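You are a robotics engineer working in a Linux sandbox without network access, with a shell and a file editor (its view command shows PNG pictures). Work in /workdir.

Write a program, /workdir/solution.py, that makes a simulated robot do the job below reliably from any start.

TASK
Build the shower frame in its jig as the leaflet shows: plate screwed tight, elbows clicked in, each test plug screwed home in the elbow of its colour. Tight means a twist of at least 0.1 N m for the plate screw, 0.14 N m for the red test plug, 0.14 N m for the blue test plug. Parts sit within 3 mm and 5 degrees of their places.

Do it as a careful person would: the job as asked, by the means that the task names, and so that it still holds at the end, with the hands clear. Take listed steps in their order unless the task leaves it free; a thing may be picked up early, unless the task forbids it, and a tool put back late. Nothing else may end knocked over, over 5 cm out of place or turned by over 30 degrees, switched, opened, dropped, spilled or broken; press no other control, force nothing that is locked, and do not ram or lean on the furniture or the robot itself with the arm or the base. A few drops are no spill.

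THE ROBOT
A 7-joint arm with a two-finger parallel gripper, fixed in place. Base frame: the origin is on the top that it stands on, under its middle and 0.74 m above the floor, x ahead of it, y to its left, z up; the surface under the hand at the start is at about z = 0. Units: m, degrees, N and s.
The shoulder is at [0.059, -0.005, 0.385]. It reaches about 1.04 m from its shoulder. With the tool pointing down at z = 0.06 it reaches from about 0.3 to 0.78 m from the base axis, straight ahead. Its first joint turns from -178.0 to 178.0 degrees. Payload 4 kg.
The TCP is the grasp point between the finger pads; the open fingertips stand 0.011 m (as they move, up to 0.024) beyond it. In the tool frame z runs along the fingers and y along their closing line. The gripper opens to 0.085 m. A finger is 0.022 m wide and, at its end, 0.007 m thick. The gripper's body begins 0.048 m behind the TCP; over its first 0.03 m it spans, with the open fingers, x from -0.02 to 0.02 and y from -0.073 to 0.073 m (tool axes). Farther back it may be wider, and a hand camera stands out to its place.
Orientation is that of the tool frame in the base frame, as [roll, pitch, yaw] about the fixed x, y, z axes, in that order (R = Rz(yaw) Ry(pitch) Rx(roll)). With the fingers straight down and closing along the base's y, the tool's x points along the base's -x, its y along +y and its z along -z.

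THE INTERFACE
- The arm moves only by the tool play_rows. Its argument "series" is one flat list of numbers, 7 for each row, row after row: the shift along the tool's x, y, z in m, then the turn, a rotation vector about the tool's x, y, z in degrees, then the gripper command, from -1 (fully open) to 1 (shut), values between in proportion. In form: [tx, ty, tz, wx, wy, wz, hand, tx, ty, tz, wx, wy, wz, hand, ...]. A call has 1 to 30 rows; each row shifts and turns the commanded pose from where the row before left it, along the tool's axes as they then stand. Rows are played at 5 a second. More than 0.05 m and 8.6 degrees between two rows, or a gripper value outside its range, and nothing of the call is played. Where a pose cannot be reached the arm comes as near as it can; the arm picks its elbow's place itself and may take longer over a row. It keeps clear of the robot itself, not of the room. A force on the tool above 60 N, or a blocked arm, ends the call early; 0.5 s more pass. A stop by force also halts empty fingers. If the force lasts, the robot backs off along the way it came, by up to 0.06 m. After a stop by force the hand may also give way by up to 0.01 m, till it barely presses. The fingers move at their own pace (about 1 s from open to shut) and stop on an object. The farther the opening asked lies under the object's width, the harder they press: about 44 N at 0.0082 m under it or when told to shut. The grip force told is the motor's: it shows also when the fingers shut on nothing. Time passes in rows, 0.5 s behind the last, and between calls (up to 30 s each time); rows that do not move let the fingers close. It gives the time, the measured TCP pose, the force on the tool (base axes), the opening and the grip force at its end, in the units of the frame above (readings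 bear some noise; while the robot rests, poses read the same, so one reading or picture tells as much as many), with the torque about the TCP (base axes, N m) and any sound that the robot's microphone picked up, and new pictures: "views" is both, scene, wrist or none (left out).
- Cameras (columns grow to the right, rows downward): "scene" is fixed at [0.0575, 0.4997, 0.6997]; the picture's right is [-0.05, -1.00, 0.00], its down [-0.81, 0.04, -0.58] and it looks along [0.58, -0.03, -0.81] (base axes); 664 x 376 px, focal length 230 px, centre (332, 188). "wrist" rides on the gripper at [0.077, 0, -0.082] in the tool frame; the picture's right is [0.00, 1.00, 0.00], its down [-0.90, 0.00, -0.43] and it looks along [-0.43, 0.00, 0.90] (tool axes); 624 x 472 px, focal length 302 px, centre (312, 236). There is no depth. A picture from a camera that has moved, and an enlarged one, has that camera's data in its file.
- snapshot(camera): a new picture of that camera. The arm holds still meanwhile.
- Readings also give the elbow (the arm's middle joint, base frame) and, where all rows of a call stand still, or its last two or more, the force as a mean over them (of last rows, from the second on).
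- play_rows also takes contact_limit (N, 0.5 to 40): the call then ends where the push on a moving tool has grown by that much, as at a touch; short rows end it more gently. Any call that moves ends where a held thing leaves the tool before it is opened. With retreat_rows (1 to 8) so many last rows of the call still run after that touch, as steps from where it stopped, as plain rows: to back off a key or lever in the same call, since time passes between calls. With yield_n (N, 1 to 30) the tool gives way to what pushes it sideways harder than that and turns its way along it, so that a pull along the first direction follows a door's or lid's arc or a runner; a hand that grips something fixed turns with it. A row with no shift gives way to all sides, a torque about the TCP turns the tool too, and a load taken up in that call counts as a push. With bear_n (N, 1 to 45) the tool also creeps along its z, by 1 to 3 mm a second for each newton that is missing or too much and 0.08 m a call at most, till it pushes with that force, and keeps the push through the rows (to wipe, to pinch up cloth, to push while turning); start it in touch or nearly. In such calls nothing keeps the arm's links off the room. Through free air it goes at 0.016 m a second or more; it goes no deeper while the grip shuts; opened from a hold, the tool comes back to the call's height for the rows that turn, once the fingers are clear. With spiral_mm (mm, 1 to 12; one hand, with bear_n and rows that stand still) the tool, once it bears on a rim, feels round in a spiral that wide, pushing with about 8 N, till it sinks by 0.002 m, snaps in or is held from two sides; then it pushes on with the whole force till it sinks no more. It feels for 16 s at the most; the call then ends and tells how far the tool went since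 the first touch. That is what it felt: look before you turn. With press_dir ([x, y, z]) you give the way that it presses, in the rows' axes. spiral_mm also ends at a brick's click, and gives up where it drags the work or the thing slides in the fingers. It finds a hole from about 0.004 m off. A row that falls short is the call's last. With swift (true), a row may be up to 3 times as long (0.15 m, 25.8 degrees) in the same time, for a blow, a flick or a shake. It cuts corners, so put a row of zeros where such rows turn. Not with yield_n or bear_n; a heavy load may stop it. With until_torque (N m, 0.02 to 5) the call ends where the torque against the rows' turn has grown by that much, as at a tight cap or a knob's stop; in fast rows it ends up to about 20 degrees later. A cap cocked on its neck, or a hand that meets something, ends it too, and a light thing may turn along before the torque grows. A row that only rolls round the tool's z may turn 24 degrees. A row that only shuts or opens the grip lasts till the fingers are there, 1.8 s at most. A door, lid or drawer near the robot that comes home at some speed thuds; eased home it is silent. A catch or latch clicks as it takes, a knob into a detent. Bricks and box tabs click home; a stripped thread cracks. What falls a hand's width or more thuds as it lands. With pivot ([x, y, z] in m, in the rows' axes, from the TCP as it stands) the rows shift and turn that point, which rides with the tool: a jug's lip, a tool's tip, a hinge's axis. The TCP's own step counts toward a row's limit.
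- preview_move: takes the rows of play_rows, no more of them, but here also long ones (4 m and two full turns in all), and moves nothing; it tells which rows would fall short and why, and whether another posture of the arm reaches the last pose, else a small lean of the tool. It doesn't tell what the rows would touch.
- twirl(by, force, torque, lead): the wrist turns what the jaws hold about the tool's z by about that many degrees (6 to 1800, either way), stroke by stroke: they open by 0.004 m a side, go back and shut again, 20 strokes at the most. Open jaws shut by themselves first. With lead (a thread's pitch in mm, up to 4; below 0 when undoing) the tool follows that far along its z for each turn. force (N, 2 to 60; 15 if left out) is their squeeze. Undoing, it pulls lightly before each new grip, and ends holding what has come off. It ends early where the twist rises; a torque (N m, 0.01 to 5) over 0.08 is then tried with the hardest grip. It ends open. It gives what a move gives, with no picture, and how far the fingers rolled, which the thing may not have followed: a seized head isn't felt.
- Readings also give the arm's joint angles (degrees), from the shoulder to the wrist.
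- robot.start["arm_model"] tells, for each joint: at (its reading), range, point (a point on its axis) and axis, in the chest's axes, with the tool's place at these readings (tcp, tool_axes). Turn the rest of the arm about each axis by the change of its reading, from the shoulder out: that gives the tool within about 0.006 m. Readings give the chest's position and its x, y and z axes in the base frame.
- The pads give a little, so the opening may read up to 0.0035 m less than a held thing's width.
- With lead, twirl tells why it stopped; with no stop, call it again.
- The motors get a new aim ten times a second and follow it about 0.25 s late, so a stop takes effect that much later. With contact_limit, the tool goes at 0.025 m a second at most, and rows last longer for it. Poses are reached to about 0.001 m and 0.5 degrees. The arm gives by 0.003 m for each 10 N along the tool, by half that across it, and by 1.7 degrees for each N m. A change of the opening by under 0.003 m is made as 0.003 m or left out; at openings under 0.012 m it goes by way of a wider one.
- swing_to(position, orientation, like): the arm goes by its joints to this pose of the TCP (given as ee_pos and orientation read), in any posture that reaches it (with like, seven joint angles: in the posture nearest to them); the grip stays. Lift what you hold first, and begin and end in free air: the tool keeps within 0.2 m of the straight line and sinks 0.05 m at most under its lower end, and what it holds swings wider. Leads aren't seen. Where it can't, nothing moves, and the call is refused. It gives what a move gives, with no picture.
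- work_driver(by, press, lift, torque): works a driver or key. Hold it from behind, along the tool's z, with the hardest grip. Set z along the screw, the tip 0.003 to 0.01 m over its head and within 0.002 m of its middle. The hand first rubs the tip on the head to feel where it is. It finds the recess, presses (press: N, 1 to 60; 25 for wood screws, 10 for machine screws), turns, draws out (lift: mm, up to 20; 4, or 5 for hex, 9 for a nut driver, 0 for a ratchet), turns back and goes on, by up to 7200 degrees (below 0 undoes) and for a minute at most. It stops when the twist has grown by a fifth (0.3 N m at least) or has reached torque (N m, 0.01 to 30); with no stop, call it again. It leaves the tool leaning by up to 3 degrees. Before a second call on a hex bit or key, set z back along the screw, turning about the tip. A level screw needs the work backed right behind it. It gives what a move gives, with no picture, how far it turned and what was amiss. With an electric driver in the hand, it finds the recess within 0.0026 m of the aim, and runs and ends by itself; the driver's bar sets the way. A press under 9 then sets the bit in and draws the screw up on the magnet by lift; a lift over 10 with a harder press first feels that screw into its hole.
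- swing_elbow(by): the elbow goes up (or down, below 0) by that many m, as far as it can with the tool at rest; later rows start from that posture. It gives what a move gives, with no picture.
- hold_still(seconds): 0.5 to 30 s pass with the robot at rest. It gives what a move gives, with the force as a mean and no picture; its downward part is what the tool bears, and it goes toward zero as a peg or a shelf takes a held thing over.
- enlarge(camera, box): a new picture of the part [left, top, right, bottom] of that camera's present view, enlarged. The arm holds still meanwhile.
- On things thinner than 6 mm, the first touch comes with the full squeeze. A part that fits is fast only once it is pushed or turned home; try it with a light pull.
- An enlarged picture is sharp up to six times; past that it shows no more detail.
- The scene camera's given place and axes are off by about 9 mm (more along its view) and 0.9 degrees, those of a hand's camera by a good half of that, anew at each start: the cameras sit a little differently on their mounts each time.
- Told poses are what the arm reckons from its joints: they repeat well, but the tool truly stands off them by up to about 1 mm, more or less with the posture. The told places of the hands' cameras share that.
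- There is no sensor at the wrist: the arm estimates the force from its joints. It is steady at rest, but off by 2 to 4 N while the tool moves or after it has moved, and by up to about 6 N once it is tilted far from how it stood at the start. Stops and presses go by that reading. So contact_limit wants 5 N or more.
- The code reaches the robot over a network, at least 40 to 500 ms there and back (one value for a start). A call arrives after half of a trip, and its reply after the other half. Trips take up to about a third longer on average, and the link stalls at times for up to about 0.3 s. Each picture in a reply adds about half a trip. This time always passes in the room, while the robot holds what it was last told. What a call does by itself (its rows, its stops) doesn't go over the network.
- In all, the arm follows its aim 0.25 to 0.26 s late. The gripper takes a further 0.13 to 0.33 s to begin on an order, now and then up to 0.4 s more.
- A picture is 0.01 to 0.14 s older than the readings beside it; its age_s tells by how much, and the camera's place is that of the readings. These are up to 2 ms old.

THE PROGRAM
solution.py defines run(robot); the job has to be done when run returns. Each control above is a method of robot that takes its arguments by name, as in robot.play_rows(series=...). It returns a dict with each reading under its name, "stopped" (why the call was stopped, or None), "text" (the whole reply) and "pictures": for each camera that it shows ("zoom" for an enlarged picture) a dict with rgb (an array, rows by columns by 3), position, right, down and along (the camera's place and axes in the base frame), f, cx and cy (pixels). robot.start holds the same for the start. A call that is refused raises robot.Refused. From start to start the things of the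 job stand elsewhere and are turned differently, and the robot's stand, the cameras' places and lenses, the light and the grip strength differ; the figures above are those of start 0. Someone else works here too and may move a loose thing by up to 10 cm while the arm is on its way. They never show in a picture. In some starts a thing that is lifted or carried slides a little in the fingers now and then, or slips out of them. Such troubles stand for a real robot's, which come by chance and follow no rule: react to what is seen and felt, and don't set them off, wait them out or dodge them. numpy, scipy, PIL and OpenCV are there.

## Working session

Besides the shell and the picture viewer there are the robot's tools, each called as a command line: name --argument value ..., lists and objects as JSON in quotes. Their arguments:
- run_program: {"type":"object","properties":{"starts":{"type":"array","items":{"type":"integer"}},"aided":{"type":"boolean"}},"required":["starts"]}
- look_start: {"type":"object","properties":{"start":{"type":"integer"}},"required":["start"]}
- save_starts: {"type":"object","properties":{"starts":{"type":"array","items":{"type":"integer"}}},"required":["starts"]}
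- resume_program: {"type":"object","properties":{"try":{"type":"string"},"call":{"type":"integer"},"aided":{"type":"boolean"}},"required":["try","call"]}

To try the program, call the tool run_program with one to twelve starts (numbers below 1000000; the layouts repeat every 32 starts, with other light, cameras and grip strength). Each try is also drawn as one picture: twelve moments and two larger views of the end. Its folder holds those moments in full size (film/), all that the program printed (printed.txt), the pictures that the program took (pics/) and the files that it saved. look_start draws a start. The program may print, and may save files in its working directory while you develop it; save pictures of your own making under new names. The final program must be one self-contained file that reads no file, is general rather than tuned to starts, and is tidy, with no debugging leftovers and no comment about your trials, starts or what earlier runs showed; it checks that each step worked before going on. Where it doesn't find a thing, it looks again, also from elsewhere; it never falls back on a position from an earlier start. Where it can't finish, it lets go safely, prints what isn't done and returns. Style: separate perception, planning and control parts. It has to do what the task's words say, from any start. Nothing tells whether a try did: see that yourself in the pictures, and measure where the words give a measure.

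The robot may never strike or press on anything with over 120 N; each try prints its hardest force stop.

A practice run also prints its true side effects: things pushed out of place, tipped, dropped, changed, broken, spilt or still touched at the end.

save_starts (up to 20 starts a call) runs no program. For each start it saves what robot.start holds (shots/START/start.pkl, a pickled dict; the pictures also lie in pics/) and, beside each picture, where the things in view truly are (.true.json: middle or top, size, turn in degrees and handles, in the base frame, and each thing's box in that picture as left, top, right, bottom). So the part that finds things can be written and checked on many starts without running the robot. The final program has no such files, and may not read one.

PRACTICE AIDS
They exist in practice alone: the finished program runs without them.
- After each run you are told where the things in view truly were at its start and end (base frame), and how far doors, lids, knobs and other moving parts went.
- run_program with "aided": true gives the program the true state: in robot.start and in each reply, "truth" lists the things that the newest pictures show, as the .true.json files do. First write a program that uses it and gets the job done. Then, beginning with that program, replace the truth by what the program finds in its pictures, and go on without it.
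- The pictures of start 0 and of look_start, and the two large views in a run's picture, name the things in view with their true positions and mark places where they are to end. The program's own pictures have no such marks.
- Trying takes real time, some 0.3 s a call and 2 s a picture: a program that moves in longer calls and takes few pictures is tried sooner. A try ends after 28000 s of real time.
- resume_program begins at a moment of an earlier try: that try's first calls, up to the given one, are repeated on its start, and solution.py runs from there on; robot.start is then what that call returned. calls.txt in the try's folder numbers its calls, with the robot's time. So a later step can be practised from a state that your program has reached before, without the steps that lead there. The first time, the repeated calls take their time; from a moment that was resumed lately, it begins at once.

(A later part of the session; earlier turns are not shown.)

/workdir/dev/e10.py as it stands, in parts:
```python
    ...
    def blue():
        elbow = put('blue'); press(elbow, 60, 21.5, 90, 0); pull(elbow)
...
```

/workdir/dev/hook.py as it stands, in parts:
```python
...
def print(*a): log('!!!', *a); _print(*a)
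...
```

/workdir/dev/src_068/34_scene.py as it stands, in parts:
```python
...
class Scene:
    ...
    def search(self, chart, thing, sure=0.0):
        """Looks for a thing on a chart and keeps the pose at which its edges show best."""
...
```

run_program --starts '[438,439,440,441,442,443,444,445,446,447]'

```text
start 438: the program ran to its end; ended at 1764 s after 936 calls; force stops 0; side effects: none; picture: runs/073_start438/film.png
truly, at the start (base frame, m): housed stud middle [0.255, 0.508, 0.032], turned -1.0 degrees; housed stud middle [0.26, -0.167, 0.032], turned 7.0 degrees; drilled noggin middle [0.409, 0.371, 0.016], turned 9.0 degrees; clip noggin middle [0.247, 0.281, 0.029], turned 0.0 degrees; mixer plate middle [0.493, 0.132, 0.01], turned -89.0 degrees; plate screw middle [0.449, 0.001, 0.004], turned -53.0 degrees; red elbow tail middle [0.458, -0.362, 0.02], turned -180.0 degrees; red test plug middle [0.633, -0.233, 0.019], turned 53.0 degrees; plate screw middle [0.54, -0.198, 0.004], turned 17.0 degrees; blue elbow tail middle [0.281, -0.272, 0.02], turned -69.0 degrees; blue test plug middle [0.421, -0.198, 0.019], turned -16.0 degrees; leaflet middle [0.634, 0.065, 0.133], turned -90.0 degrees
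truly, at the end (base frame, m): housed stud middle [0.296, 0.201, 0.047], turned 0.0 degrees; housed stud middle [0.295, -0.069, 0.047], turned 0.0 degrees; drilled noggin middle [0.356, 0.066, 0.062], turned 90.0 degrees; clip noggin middle [0.236, 0.066, 0.075], turned 90.0 degrees; mixer plate middle [0.355, 0.066, 0.088], turned -90.0 degrees; plate screw middle [0.355, 0.041, 0.075], turned -86.0 degrees; red elbow tail middle [0.275, 0.141, 0.101], turned -90.0 degrees; red test plug middle [0.356, 0.141, 0.129], turned 120.0 degrees; plate screw middle [0.356, 0.091, 0.075], turned 33.0 degrees; blue elbow tail middle [0.274, -0.009, 0.101], turned -90.0 degrees; blue test plug middle [0.355, -0.009, 0.129], turned -89.0 degrees; leaflet middle [0.634, 0.065, 0.133], turned -90.0 degrees
the shower frame is built

start 439: the program ran to its end; ended at 1905 s after 892 calls; force stops 0; side effects: none; picture: runs/073_start439/film.png
truly, at the start (base frame, m): housed stud middle [0.328, 0.612, 0.032], turned -109.0 degrees; housed stud middle [0.257, -0.125, 0.032], turned -1.0 degrees; drilled noggin middle [0.338, 0.444, 0.016], turned 1.0 degrees; clip noggin middle [0.294, 0.341, 0.029], turned 11.0 degrees; mixer plate middle [0.48, 0.152, 0.01], turned -89.0 degrees; red elbow tail middle [0.183, -0.269, 0.02], turned 96.0 degrees; red test plug middle [0.427, -0.083, 0.019], turned -160.0 degrees; blue elbow tail middle [0.305, -0.193, 0.02], turned -83.0 degrees; blue test plug middle [0.525, -0.18, 0.019], turned 81.0 degrees; leaflet middle [0.634, 0.115, 0.133], turned -90.0 degrees
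truly, at the end (base frame, m): housed stud middle [0.296, 0.25, 0.047], turned 180.0 degrees; housed stud middle [0.295, -0.02, 0.047], turned 0.0 degrees; drilled noggin middle [0.355, 0.116, 0.062], turned 90.0 degrees; clip noggin middle [0.235, 0.116, 0.075], turned 90.0 degrees; mixer plate middle [0.356, 0.116, 0.088], turned -91.0 degrees; plate screw middle [0.355, 0.091, 0.075], turned 42.0 degrees; red elbow tail middle [0.276, 0.191, 0.101], turned -90.0 degrees; red test plug middle [0.356, 0.191, 0.129], turned -121.0 degrees; plate screw middle [0.355, 0.141, 0.075], turned -79.0 degrees; blue elbow tail middle [0.273, 0.041, 0.101], turned -90.0 degrees; blue test plug middle [0.354, 0.041, 0.129], turned 120.0 degrees; leaflet middle [0.634, 0.115, 0.133], turned -90.0 degrees
the shower frame is built

start 440: the program ran to its end; ended at 1831 s after 972 calls; force stops 0; side effects: none; picture: runs/073_start440/film.png
truly, at the start (base frame, m): housed stud middle [0.117, 0.359, 0.032], turned 94.0 degrees; housed stud middle [0.179, -0.271, 0.032], turned 3.0 degrees; drilled noggin middle [0.345, 0.309, 0.016], turned -7.0 degrees; clip noggin middle [0.269, 0.183, 0.029], turned -4.0 degrees; mixer plate middle [0.463, 0.006, 0.01], turned -86.0 degrees; plate screw middle [0.512, -0.222, 0.004], turned 47.0 degrees; red elbow tail middle [0.239, -0.417, 0.02], turned -93.0 degrees; red test plug middle [0.443, -0.28, 0.019], turned -61.0 degrees; plate screw middle [0.509, -0.261, 0.004], turned 159.0 degrees; blue elbow tail middle [0.287, -0.332, 0.02], turned -90.0 degrees; blue test plug middle [0.48, -0.346, 0.019], turned 44.0 degrees; orange screwdriver middle [0.42, -0.516, 0.015], turned -3.0 degrees
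truly, at the end (base frame, m): housed stud middle [0.296, 0.101, 0.047], turned 0.0 degrees; housed stud middle [0.295, -0.169, 0.047], turned 0.0 degrees; drilled noggin middle [0.356, -0.034, 0.062], turned -90.0 degrees; clip noggin middle [0.236, -0.035, 0.075], turned -90.0 degrees; mixer plate middle [0.356, -0.034, 0.088], turned -90.0 degrees; plate screw middle [0.356, -0.059, 0.075], turned -10.0 degrees; red elbow tail middle [0.276, 0.04, 0.101], turned -90.0 degrees; red test plug middle [0.357, 0.041, 0.129], turned -60.0 degrees; plate screw middle [0.356, -0.009, 0.075], turned -62.0 degrees; blue elbow tail middle [0.275, -0.109, 0.101], turned -90.0 degrees; blue test plug middle [0.356, -0.109, 0.129], turned 0.0 degrees; leaflet middle [0.635, -0.005, 0.133], turned -90.0 degrees
the shower frame is built

start 441: the program ran to its end; ended at 1745 s after 869 calls; force stops 0; side effects: none; picture: runs/073_start441/film.png
truly, at the start (base frame, m): housed stud middle [0.391, 0.689, 0.032], turned -123.0 degrees; housed stud middle [0.246, -0.01, 0.032], turned 0.0 degrees; drilled noggin middle [0.289, 0.538, 0.016], turned 1.0 degrees; clip noggin middle [0.167, 0.44, 0.029], turned -3.0 degrees; mixer plate middle [0.482, 0.336, 0.01], turned -95.0 degrees; plate screw middle [0.435, 0.028, 0.004], turned -1.0 degrees; red elbow tail middle [0.309, -0.169, 0.02], turned -88.0 degrees; red test plug middle [0.565, -0.067, 0.019], turned 81.0 degrees; blue elbow tail middle [0.268, -0.089, 0.02], turned -84.0 degrees; blue test plug middle [0.582, -0.185, 0.019], turned 16.0 degrees; leaflet middle [0.634, 0.215, 0.133], turned -90.0 degrees
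truly, at the end (base frame, m): housed stud middle [0.296, 0.351, 0.047], turned 180.0 degrees; housed stud middle [0.295, 0.081, 0.047], turned 0.0 degrees; drilled noggin middle [0.356, 0.216, 0.062], turned 90.0 degrees; clip noggin middle [0.236, 0.216, 0.075], turned 90.0 degrees; mixer plate middle [0.357, 0.216, 0.088], turned -90.0 degrees; plate screw middle [0.355, 0.191, 0.075], turned 26.0 degrees; red elbow tail middle [0.276, 0.291, 0.101], turned -90.0 degrees; red test plug middle [0.357, 0.291, 0.129], turned 150.0 degrees; plate screw middle [0.356, 0.241, 0.075], turned 49.0 degrees; blue elbow tail middle [0.275, 0.141, 0.101], turned -90.0 degrees; blue test plug middle [0.356, 0.141, 0.129], turned 0.0 degrees; leaflet middle [0.634, 0.215, 0.133], turned -90.0 degrees
the shower frame is built

start 442: the program ran to its end; ended at 1876 s after 932 calls; force stops 0; side effects: none; picture: runs/073_start442/film.png
truly, at the start (base frame, m): housed stud middle [0.239, 0.38, 0.032], turned 9.0 degrees; housed stud middle [0.198, -0.271, 0.032], turned -10.0 degrees; drilled noggin middle [0.405, 0.283, 0.016], turned -2.0 degrees; clip noggin middle [0.289, 0.19, 0.029], turned 3.0 degrees; mixer plate middle [0.46, 0.033, 0.01], turned -84.0 degrees; plate screw middle [0.587, -0.288, 0.004], turned -13.0 degrees; red elbow tail middle [0.232, -0.417, 0.02], turned -99.0 degrees; red test plug middle [0.423, -0.296, 0.019], turned -16.0 degrees; plate screw middle [0.515, -0.187, 0.004], turned 3.0 degrees; blue elbow tail middle [0.286, -0.345, 0.02], turned -91.0 degrees; blue test plug middle [0.444, -0.39, 0.019], turned 80.0 degrees; leaflet middle [0.634, -0.035, 0.133], turned -90.0 degrees
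truly, at the end (base frame, m): housed stud middle [0.296, 0.101, 0.047], turned 0.0 degrees; housed stud middle [0.296, -0.169, 0.047], turned 0.0 degrees; drilled noggin middle [0.356, -0.034, 0.062], turned -90.0 degrees; clip noggin middle [0.237, -0.034, 0.075], turned -90.0 degrees; mixer plate middle [0.356, -0.034, 0.088], turned -90.0 degrees; plate screw middle [0.356, -0.009, 0.075], turned -80.0 degrees; red elbow tail middle [0.274, 0.041, 0.101], turned -90.0 degrees; red test plug middle [0.355, 0.041, 0.129], turned -60.0 degrees; plate screw middle [0.356, -0.059, 0.075], turned -116.0 degrees; blue elbow tail middle [0.275, -0.109, 0.101], turned -90.0 degrees; blue test plug middle [0.356, -0.109, 0.129], turned 90.0 degrees; leaflet middle [0.634, -0.035, 0.133], turned -90.0 degrees
the shower frame is built

start 443: the program ran to its end; ended at 1993 s after 981 calls; force stops 0; side effects: none; picture: runs/073_start443/film.png
truly, at the start (base frame, m): housed stud middle [0.199, 0.714, 0.032], turned -114.0 degrees; housed stud middle [0.294, -0.004, 0.032], turned -2.0 degrees; drilled noggin middle [0.241, 0.56, 0.016], turned -1.0 degrees; clip noggin middle [0.222, 0.427, 0.029], turned 8.0 degrees; mixer plate middle [0.477, 0.261, 0.01], turned -93.0 degrees; plate screw middle [0.441, 0.077, 0.004], turned -152.0 degrees; red elbow tail middle [0.279, -0.154, 0.02], turned -104.0 degrees; red test plug middle [0.283, -0.071, 0.019], turned 168.0 degrees; plate screw middle [0.401, -0.106, 0.004], turned -152.0 degrees; blue elbow tail middle [0.513, -0.25, 0.02], turned 80.0 degrees; blue test plug middle [0.444, -0.164, 0.019], turned 125.0 degrees; leaflet middle [0.631, 0.21, 0.133], turned -90.0 degrees
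truly, at the end (base frame, m): housed stud middle [0.296, 0.35, 0.047], turned 180.0 degrees; housed stud middle [0.295, 0.08, 0.047], turned 0.0 degrees; drilled noggin middle [0.355, 0.216, 0.062], turned 90.0 degrees; clip noggin middle [0.235, 0.215, 0.075], turned 90.0 degrees; mixer plate middle [0.355, 0.215, 0.088], turned -90.0 degrees; plate screw middle [0.355, 0.191, 0.075], turned 88.0 degrees; red elbow tail middle [0.274, 0.29, 0.101], turned -91.0 degrees; red test plug middle [0.355, 0.29, 0.129], turned 179.0 degrees; plate screw middle [0.355, 0.241, 0.075], turned 58.0 degrees; blue elbow tail middle [0.274, 0.14, 0.101], turned -91.0 degrees; blue test plug middle [0.354, 0.14, 0.129], turned 120.0 degrees; leaflet middle [0.631, 0.21, 0.133], turned -90.0 degrees
the shower frame is built

start 444: the program ran to its end; ended at 1844 s after 991 calls; force stops 0; side effects: none; picture: runs/073_start444/film.png
truly, at the start (base frame, m): housed stud middle [0.311, 0.581, 0.032], turned 39.0 degrees; housed stud middle [0.579, -0.234, 0.032], turned 71.0 degrees; drilled noggin middle [0.441, 0.437, 0.016], turned 177.0 degrees; clip noggin middle [0.313, 0.343, 0.029], turned -5.0 degrees; mixer plate middle [0.473, 0.183, 0.01], turned -97.0 degrees; red elbow tail middle [0.216, -0.279, 0.02], turned -90.0 degrees; red test plug middle [0.474, -0.136, 0.019], turned 145.0 degrees; plate screw middle [0.403, -0.106, 0.004], turned -42.0 degrees; blue elbow tail middle [0.181, -0.174, 0.02], turned -99.0 degrees; blue test plug middle [0.35, -0.113, 0.019], turned -51.0 degrees; leaflet middle [0.634, 0.115, 0.133], turned -90.0 degrees
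truly, at the end (base frame, m): housed stud middle [0.296, 0.25, 0.047], turned 0.0 degrees; housed stud middle [0.295, -0.02, 0.047], turned 180.0 degrees; drilled noggin middle [0.356, 0.115, 0.062], turned -90.0 degrees; clip noggin middle [0.235, 0.115, 0.075], turned -90.0 degrees; mixer plate middle [0.356, 0.114, 0.088], turned -91.0 degrees; plate screw middle [0.356, 0.14, 0.075], turned -125.0 degrees; red elbow tail middle [0.276, 0.19, 0.101], turned -90.0 degrees; red test plug middle [0.357, 0.189, 0.129], turned 150.0 degrees; plate screw middle [0.356, 0.09, 0.075], turned 54.0 degrees; blue elbow tail middle [0.274, 0.04, 0.101], turned -90.0 degrees; blue test plug middle [0.355, 0.039, 0.129], turned -60.0 degrees; leaflet middle [0.634, 0.115, 0.133], turned -90.0 degrees
red elbow clicked in: the red elbow has left the fingers
the shower frame is built

start 445: the program ran to its end; ended at 1798 s after 928 calls; force stops 0; side effects: none; picture: runs/073_start445/film.png
truly, at the start (base frame, m): housed stud middle [0.382, 0.621, 0.032], turned -53.0 degrees; housed stud middle [0.346, -0.118, 0.032], turned 8.0 degrees; drilled noggin middle [0.255, 0.437, 0.016], turned 11.0 degrees; clip noggin middle [0.351, 0.333, 0.029], turned -3.0 degrees; mixer plate middle [0.468, 0.171, 0.01], turned -83.0 degrees; plate screw middle [0.509, 0.006, 0.004], turned 101.0 degrees; red elbow tail middle [0.278, -0.257, 0.02], turned -95.0 degrees; red test plug middle [0.43, -0.197, 0.019], turned -55.0 degrees; plate screw middle [0.484, -0.099, 0.004], turned -74.0 degrees; blue elbow tail middle [0.269, -0.195, 0.02], turned -90.0 degrees; blue test plug middle [0.467, -0.258, 0.019], turned 169.0 degrees; leaflet middle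 [0.634, 0.115, 0.133], turned -90.0 degrees; orange screwdriver middle [0.244, -0.36, 0.015], turned -12.0 degrees
truly, at the end (base frame, m): housed stud middle [0.296, 0.249, 0.047], turned 180.0 degrees; housed stud middle [0.295, -0.021, 0.047], turned 0.0 degrees; drilled noggin middle [0.356, 0.114, 0.062], turned 90.0 degrees; clip noggin middle [0.236, 0.114, 0.075], turned -90.0 degrees; mixer plate middle [0.355, 0.115, 0.088], turned -91.0 degrees; plate screw middle [0.356, 0.139, 0.075], turned 27.0 degrees; red elbow tail middle [0.275, 0.19, 0.101], turned -90.0 degrees; red test plug middle [0.356, 0.19, 0.129], turned -29.0 degrees; plate screw middle [0.355, 0.089, 0.075], turned 58.0 degrees; blue elbow tail middle [0.274, 0.04, 0.101], turned -90.0 degrees; blue test plug middle [0.355, 0.04, 0.129], turned -178.0 degrees; leaflet middle [0.634, 0.115, 0.133], turned -90.0 degrees
the shower frame is built

start 446: the program ran to its end; ended at 2011 s after 934 calls; force stops 0; side effects: none; picture: runs/073_start446/film.png
truly, at the start (base frame, m): housed stud middle [0.58, 0.378, 0.032], turned 94.0 degrees; housed stud middle [0.199, -0.228, 0.032], turned -35.0 degrees; drilled noggin middle [0.568, 0.202, 0.016], turned -44.0 degrees; clip noggin middle [0.459, 0.199, 0.029], turned -49.0 degrees; mixer plate middle [0.502, -0.097, 0.01], turned -132.0 degrees; red elbow tail middle [0.01, -0.257, 0.02], turned -136.0 degrees; red test plug middle [0.244, -0.384, 0.019], turned 26.0 degrees; blue elbow tail middle [0.074, -0.227, 0.02], turned -127.0 degrees; blue test plug middle [0.233, -0.478, 0.019], turned 47.0 degrees; leaflet middle [0.568, -0.252, 0.133], turned -135.0 degrees
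truly, at the end (base frame, m): housed stud middle [0.422, 0.074, 0.047], turned -45.0 degrees; housed stud middle [0.23, -0.116, 0.047], turned -45.0 degrees; drilled noggin middle [0.368, -0.064, 0.062], turned 45.0 degrees; clip noggin middle [0.283, 0.021, 0.075], turned 45.0 degrees; mixer plate middle [0.368, -0.063, 0.088], turned -135.0 degrees; plate screw middle [0.35, -0.081, 0.075], turned 5.0 degrees; red elbow tail middle [0.364, 0.047, 0.101], turned -135.0 degrees; red test plug middle [0.421, -0.01, 0.129], turned 89.0 degrees; plate screw middle [0.386, -0.046, 0.075], turned 42.0 degrees; blue elbow tail middle [0.257, -0.059, 0.101], turned -135.0 degrees; blue test plug middle [0.315, -0.116, 0.129], turned 90.0 degrees; leaflet middle [0.568, -0.252, 0.133], turned -135.0 degrees
the shower frame is built

start 447: the program ran to its end; ended at 1644 s after 906 calls; force stops 0; side effects: none; picture: runs/073_start447/film.png
truly, at the start (base frame, m): housed stud middle [0.306, 0.624, 0.032], turned 21.0 degrees; housed stud middle [0.276, -0.068, 0.032], turned -11.0 degrees; drilled noggin middle [0.348, 0.501, 0.016], turned 1.0 degrees; clip noggin middle [0.347, 0.418, 0.029], turned 1.0 degrees; mixer plate middle [0.488, 0.236, 0.01], turned -90.0 degrees; red elbow tail middle [0.34, -0.208, 0.02], turned 85.0 degrees; red test plug middle [0.512, -0.113, 0.019], turned 162.0 degrees; blue elbow tail middle [0.269, -0.145, 0.02], turned -90.0 degrees; blue test plug middle [0.588, -0.189, 0.019], turned 51.0 degrees; leaflet middle [0.634, 0.165, 0.133], turned -90.0 degrees
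truly, at the end (base frame, m): housed stud middle [0.296, 0.299, 0.047], turned 0.0 degrees; housed stud middle [0.296, 0.029, 0.047], turned 0.0 degrees; drilled noggin middle [0.356, 0.164, 0.062], turned 90.0 degrees; clip noggin middle [0.236, 0.165, 0.075], turned 90.0 degrees; mixer plate middle [0.356, 0.164, 0.088], turned -90.0 degrees; plate screw middle [0.356, 0.189, 0.075], turned 95.0 degrees; red elbow tail middle [0.275, 0.24, 0.101], turned -91.0 degrees; red test plug middle [0.356, 0.239, 0.129], turned 149.0 degrees; plate screw middle [0.356, 0.139, 0.075], turned 60.0 degrees; blue elbow tail middle [0.275, 0.089, 0.101], turned -90.0 degrees; blue test plug middle [0.356, 0.089, 0.129], turned 0.0 degrees; leaflet middle [0.634, 0.165, 0.133], turned -90.0 degrees
the shower frame is built
```

```bash
cd /workdir; ls runs/070_start430/film | head -20 | tr '\n' ' '; echo; for r in runs/072_start431 runs/068_start282 runs/068_start388; do echo "--- $r"; awk '/=== 10 /,/=== 12 /' $r/log.txt | grep -E "===|refit (mixer|drilled)" | cut -c1-120; awk '/inspection/,0' $r/log.txt | grep -E "refit (jig|mixer|drilled|red|blue)" | cut -c1-110; done
```

```text
00_0s.png 01_65s.png 02_120s.png 03_183s.png 04_286s.png 05_404s.png 06_618s.png 07_851s.png 08_1047s.png 09_1224s.png 10_1510s.png 11_1743s.png 
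--- runs/072_start431
=== 10 mixer plate square and first plate screw tight (call 477, cpu 51)
 fit116 refit mixer plate s0.72 n759 (356.4 66.0 78.2 y-90.59 t0.0) d[1.4  0.36 0.  ][ 0.    0.   -0.77]
 fit117 refit drilled noggin s0.79 n71 (356.1 66.0 46.2 y90.05 t0.0) d[-0.97 -0.19  0.  ][ 0.    0.   -0.07]
 fit124 refit mixer plate s0.71 n759 (356.1 65.3 78.2 y-90.48 t0.0) d[ 0.67 -0.3   0.  ][0.   0.   0.11]
 fit125 refit drilled noggin s0.80 n70 (355.8 65.3 46.2 y90.18 t0.0) d[-0.66  0.3   0.  ][0.   0.   0.13]
=== 11 second plate screw tight (call 540, cpu 52)
=== 12 red elbow clicked in (call 603, cpu 52)
 fit183 refit jig s0.61 n981 (295.0 65.5 -0.3 y-0.01 t0.0) d[0.12 0.55 0.  ][ 0.    0.   -0.04]
 fit186 refit drilled noggin s0.66 n404 (355.2 65.9 45.7 y89.68 t0.0) d[0.58 0.54 0.  ][ 0.   0.  -0.5]
 fit188 refit mixer plate s0.70 n2022 (355.8 65.7 77.7 y-91.11 t0.0) d[ 0.25 -0.37  0.  ][ 0.    0.   -0.09]
 fit189 refit red elbow s0.62 n967 (357.3 141.0 80.7 y-179.51 t0.0) d[ 0.57 -0.08  0.  ][ 0.    0.   -0.03]
 fit190 refit blue elbow s0.59 n963 (354.6 -9.1 80.7 y-179.64 t0.0) d[ 0.98 -0.12  0.  ][ 0.    0.   -0.08]
--- runs/068_start282
=== 10 mixer plate square and first plate screw tight (call 630, cpu 171)
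 fit120 refit mixer plate s0.58 n716 (356.3 -36.4 79.0 y-89.51 t0.0) d[0.87 0.37 0.  ][0.   0.   0.64]
 fit121 refit drilled noggin s0.81 n65 (356.7 -35.0 47.0 y-90.14 t0.0) d[-0.97  0.83  0.  ][ 0.    0.   -0.15]
 fit122 refit mixer plate s0.62 n758 (356.4 -34.5 79.0 y-90.01 t0.0) d[-0.5  -0.38  0.  ][0.   0.   0.14]
 fit123 refit drilled noggin s0.83 n64 (356.3 -35.7 47.0 y-90.14 t0.0) d[ 0.63 -0.43  0.  ][0. 0. 0.]
 fit131 refit mixer plate s0.57 n716 (356.7 -35.0 79.0 y-90.03 t0.0) d[0.52 0.36 0.  ][ 0.    0.   -0.03]
 fit132 refit drilled noggin s0.82 n64 (356.3 -34.5 47.0 y-90.15 t0.0) d[-1.17 -0.04  0.  ][ 0.  0. -0.]
=== 11 second plate screw tight (call 711, cpu 172)
=== 12 red elbow clicked in (call 768, cpu 173)
 fit192 refit jig s0.59 n922 (295.8 -35.3 -0.1 y-0.05 t0.0) d[ 0.05 -0.06  0.  ][ 0.   0.  -0.1]
 fit195 refit drilled noggin s0.72 n414 (356.0 -34.9 45.9 y-90.34 t0.0) d[ 0.47 -0.26  0.  ][ 0.    0.   -0.19
 fit197 refit mixer plate s0.65 n2032 (356.6 -34.8 77.9 y-90.21 t0.0) d[0.28 0.65 0.  ][0.   0.   0.06]
 fit198 refit red elbow s0.62 n962 (357.1 40.3 80.9 y179.99 t0.0) d[-0.13 -0.4   0.  ][ 0.    0.   -0.03]
 fit199 refit blue elbow s0.63 n977 (356.8 -109.6 80.9 y-179.83 t0.0) d[-0.11 -0.07  0.  ][0.   0.   0.27]
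--- runs/068_start388
=== 10 mixer plate square and first plate screw tight (call 538, cpu 117)
 fit118 refit mixer plate s0.71 n851 (354.4 166.8 78.5 y-89.73 t0.0) d[-0.71 -1.86  0.  ][ 0.   0.  -0.1]
 fit119 refit drilled noggin s0.83 n66 (354.3 166.1 46.5 y89.96 t0.0) d[-0.12  2.16  0.  ][ 0.    0.   -0.08]
 fit126 refit mixer plate s0.67 n843 (355.1 166.7 78.5 y-89.85 t0.0) d[0.06 0.7  0.  ][ 0.    0.   -0.12]
 fit127 refit drilled noggin s0.78 n73 (355.0 166.5 46.5 y89.81 t0.0) d[ 0.48 -0.69  0.  ][ 0.    0.   -0.15]
=== 11 second plate screw tight (call 601, cpu 118)
=== 12 red elbow clicked in (call 652, cpu 118)
 fit185 refit jig s0.63 n853 (295.2 164.7 -0.2 y-0.01 t0.0) d[ 0.39 -0.37  0.  ][0.   0.   0.02]
 fit188 refit drilled noggin s0.73 n492 (355.2 165.7 45.8 y89.54 t0.0) d[-0.82 -0.17  0.  ][ 0.    0.   -0.27]
 fit190 refit mixer plate s0.71 n2029 (355.1 166.4 77.8 y-90.15 t0.0) d[ 0.56 -0.17  0.  ][ 0.   0.  -0.1]
 fit191 refit red elbow s0.67 n931 (355.7 241.6 80.8 y-179.26 t0.0) d[0.3  0.39 0.  ][ 0.    0.   -0.25]
 fit192 refit blue elbow s0.66 n972 (355.3 91.9 80.8 y-179.36 t0.0) d[0.11 0.62 0.  ][0.   0.   0.06]
```

```bash
cd /workdir && python - <<'E'
import re,glob,numpy as np
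def pose(l):
    m=re.search(r'\((\S+) (\S+) (\S+) y(\S+) t',l); return np.array([float(m[1]),float(m[2])]),float(m[4])
def R(a): a=np.radians(a); return np.array([[np.cos(a),-np.sin(a)],[np.sin(a),np.cos(a)]])
rows=[]
for f in sorted(glob.glob('runs/0[5-7]*/log.txt')):
    s=open(f).read()
    if 'inspection' not in s or '=== 10 ' not in s: continue
    a=s[s.index('=== 10 '):s.index('=== 11 ')]; ins=s[s.rindex('inspection'):]
    try:
        g=lambda t,n:pose([l for l in t.splitlines() if f'refit {n} ' in l][-1])
        (p,py),(n,ny)=g(a,'mixer plate'),g(a,'drilled noggin')
        j,jy=g(ins,'jig'); P,Py=g(ins,'mixer plate'); N,Ny=g(ins,'drilled noggin')
        red=R(-jy)@(g(ins,'red elbow')[0]-j)-(60,75); blue=R(-jy)@(g(ins,'blue elbow')[0]-j)-(60,-75)
    except Exception as e: continue
    w=lambda x:(x+90)%180-90
    rows.append((max(np.hypot(*red),np.hypot(*blue)),f[5:-8],a.count('refit mixer plate'),round(w(py-ny),2),(R(-jy)@(p-n)).round(1),round(w(Py-Ny),2),(R(-jy)@(N-j)-(60,0)).round(1),red.round(1),blue.round(1)))
rows.sort(key=lambda r:-r[0])
print(len(rows),'percentiles',np.percentile([r[0] for r in rows],[50,75,90,95,100]).round(2))
print('worst | run | looks | yaw, shift after 1st screw | yaw at end | noggin | red | blue')
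for r in rows[:10]: print(f'{r[0]:.2f}',*r[1:])
E
```

```text
47 percentiles [1.42 1.83 2.2  2.45 2.86]
worst | run | looks | yaw, shift after 1st screw | yaw at end | noggin | red | blue
2.86 059_start230 2 -0.5 [ 0.5 -0.1] -0.66 [1.5 0.6] [2.3 1.7] [0.1 1.4]
2.71 055_start201 3 0.23 [0.4 1.8] 0.15 [-0.4  1. ] [0.5 2.5] [-0.7  2.6]
2.49 059_start214 2 0.26 [0.9 0.8] 0.05 [1.  1.1] [1.9 1.6] [1.2 2. ]
2.34 072_start431 2 -0.66 [0.3 0. ] -0.79 [0.2 0.4] [2.3 0.5] [-0.4  0.4]
2.21 068_start388 2 0.34 [0.1 0.2] 0.31 [-0.  1.] [0.5 1.9] [0.1 2.2]
2.18 068_start408 3 0.17 [ 0.6 -0. ] 0.27 [0.2 1.3] [1.  1.9] [0.1 1.5]
2.08 059_start228 2 -0.23 [-0.   0.4] -0.28 [-0.2  1.2] [0.5 1.9] [-0.6  2. ]
2.04 059_start235 2 0.36 [ 0.  -0.4] 0.37 [1.3 1. ] [1.2 0.8] [1.8 1. ]
1.96 055_start189 3 -0.09 [-0.  1.] -0.08 [-0.2  1. ] [0.6 1.9] [-0.5  1.5]
1.93 063_start246 2 0.4 [-0.7  0.7] 0.44 [0.4 1.1] [-0.1  1.9] [0.1 1.9]
```

```bash
cd /workdir && cmp solution.py dev/good_069.py && echo same && python3 -m py_compile solution.py && wc -l solution.py && grep -nE "open\(|pickle|np\.load|imread|imwrite|truth|\.save\(" solution.py; grep -niE "start [0-9]|trial|earlier run|debug|TODO" solution.py
```

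```text
same
2735 solution.py
```

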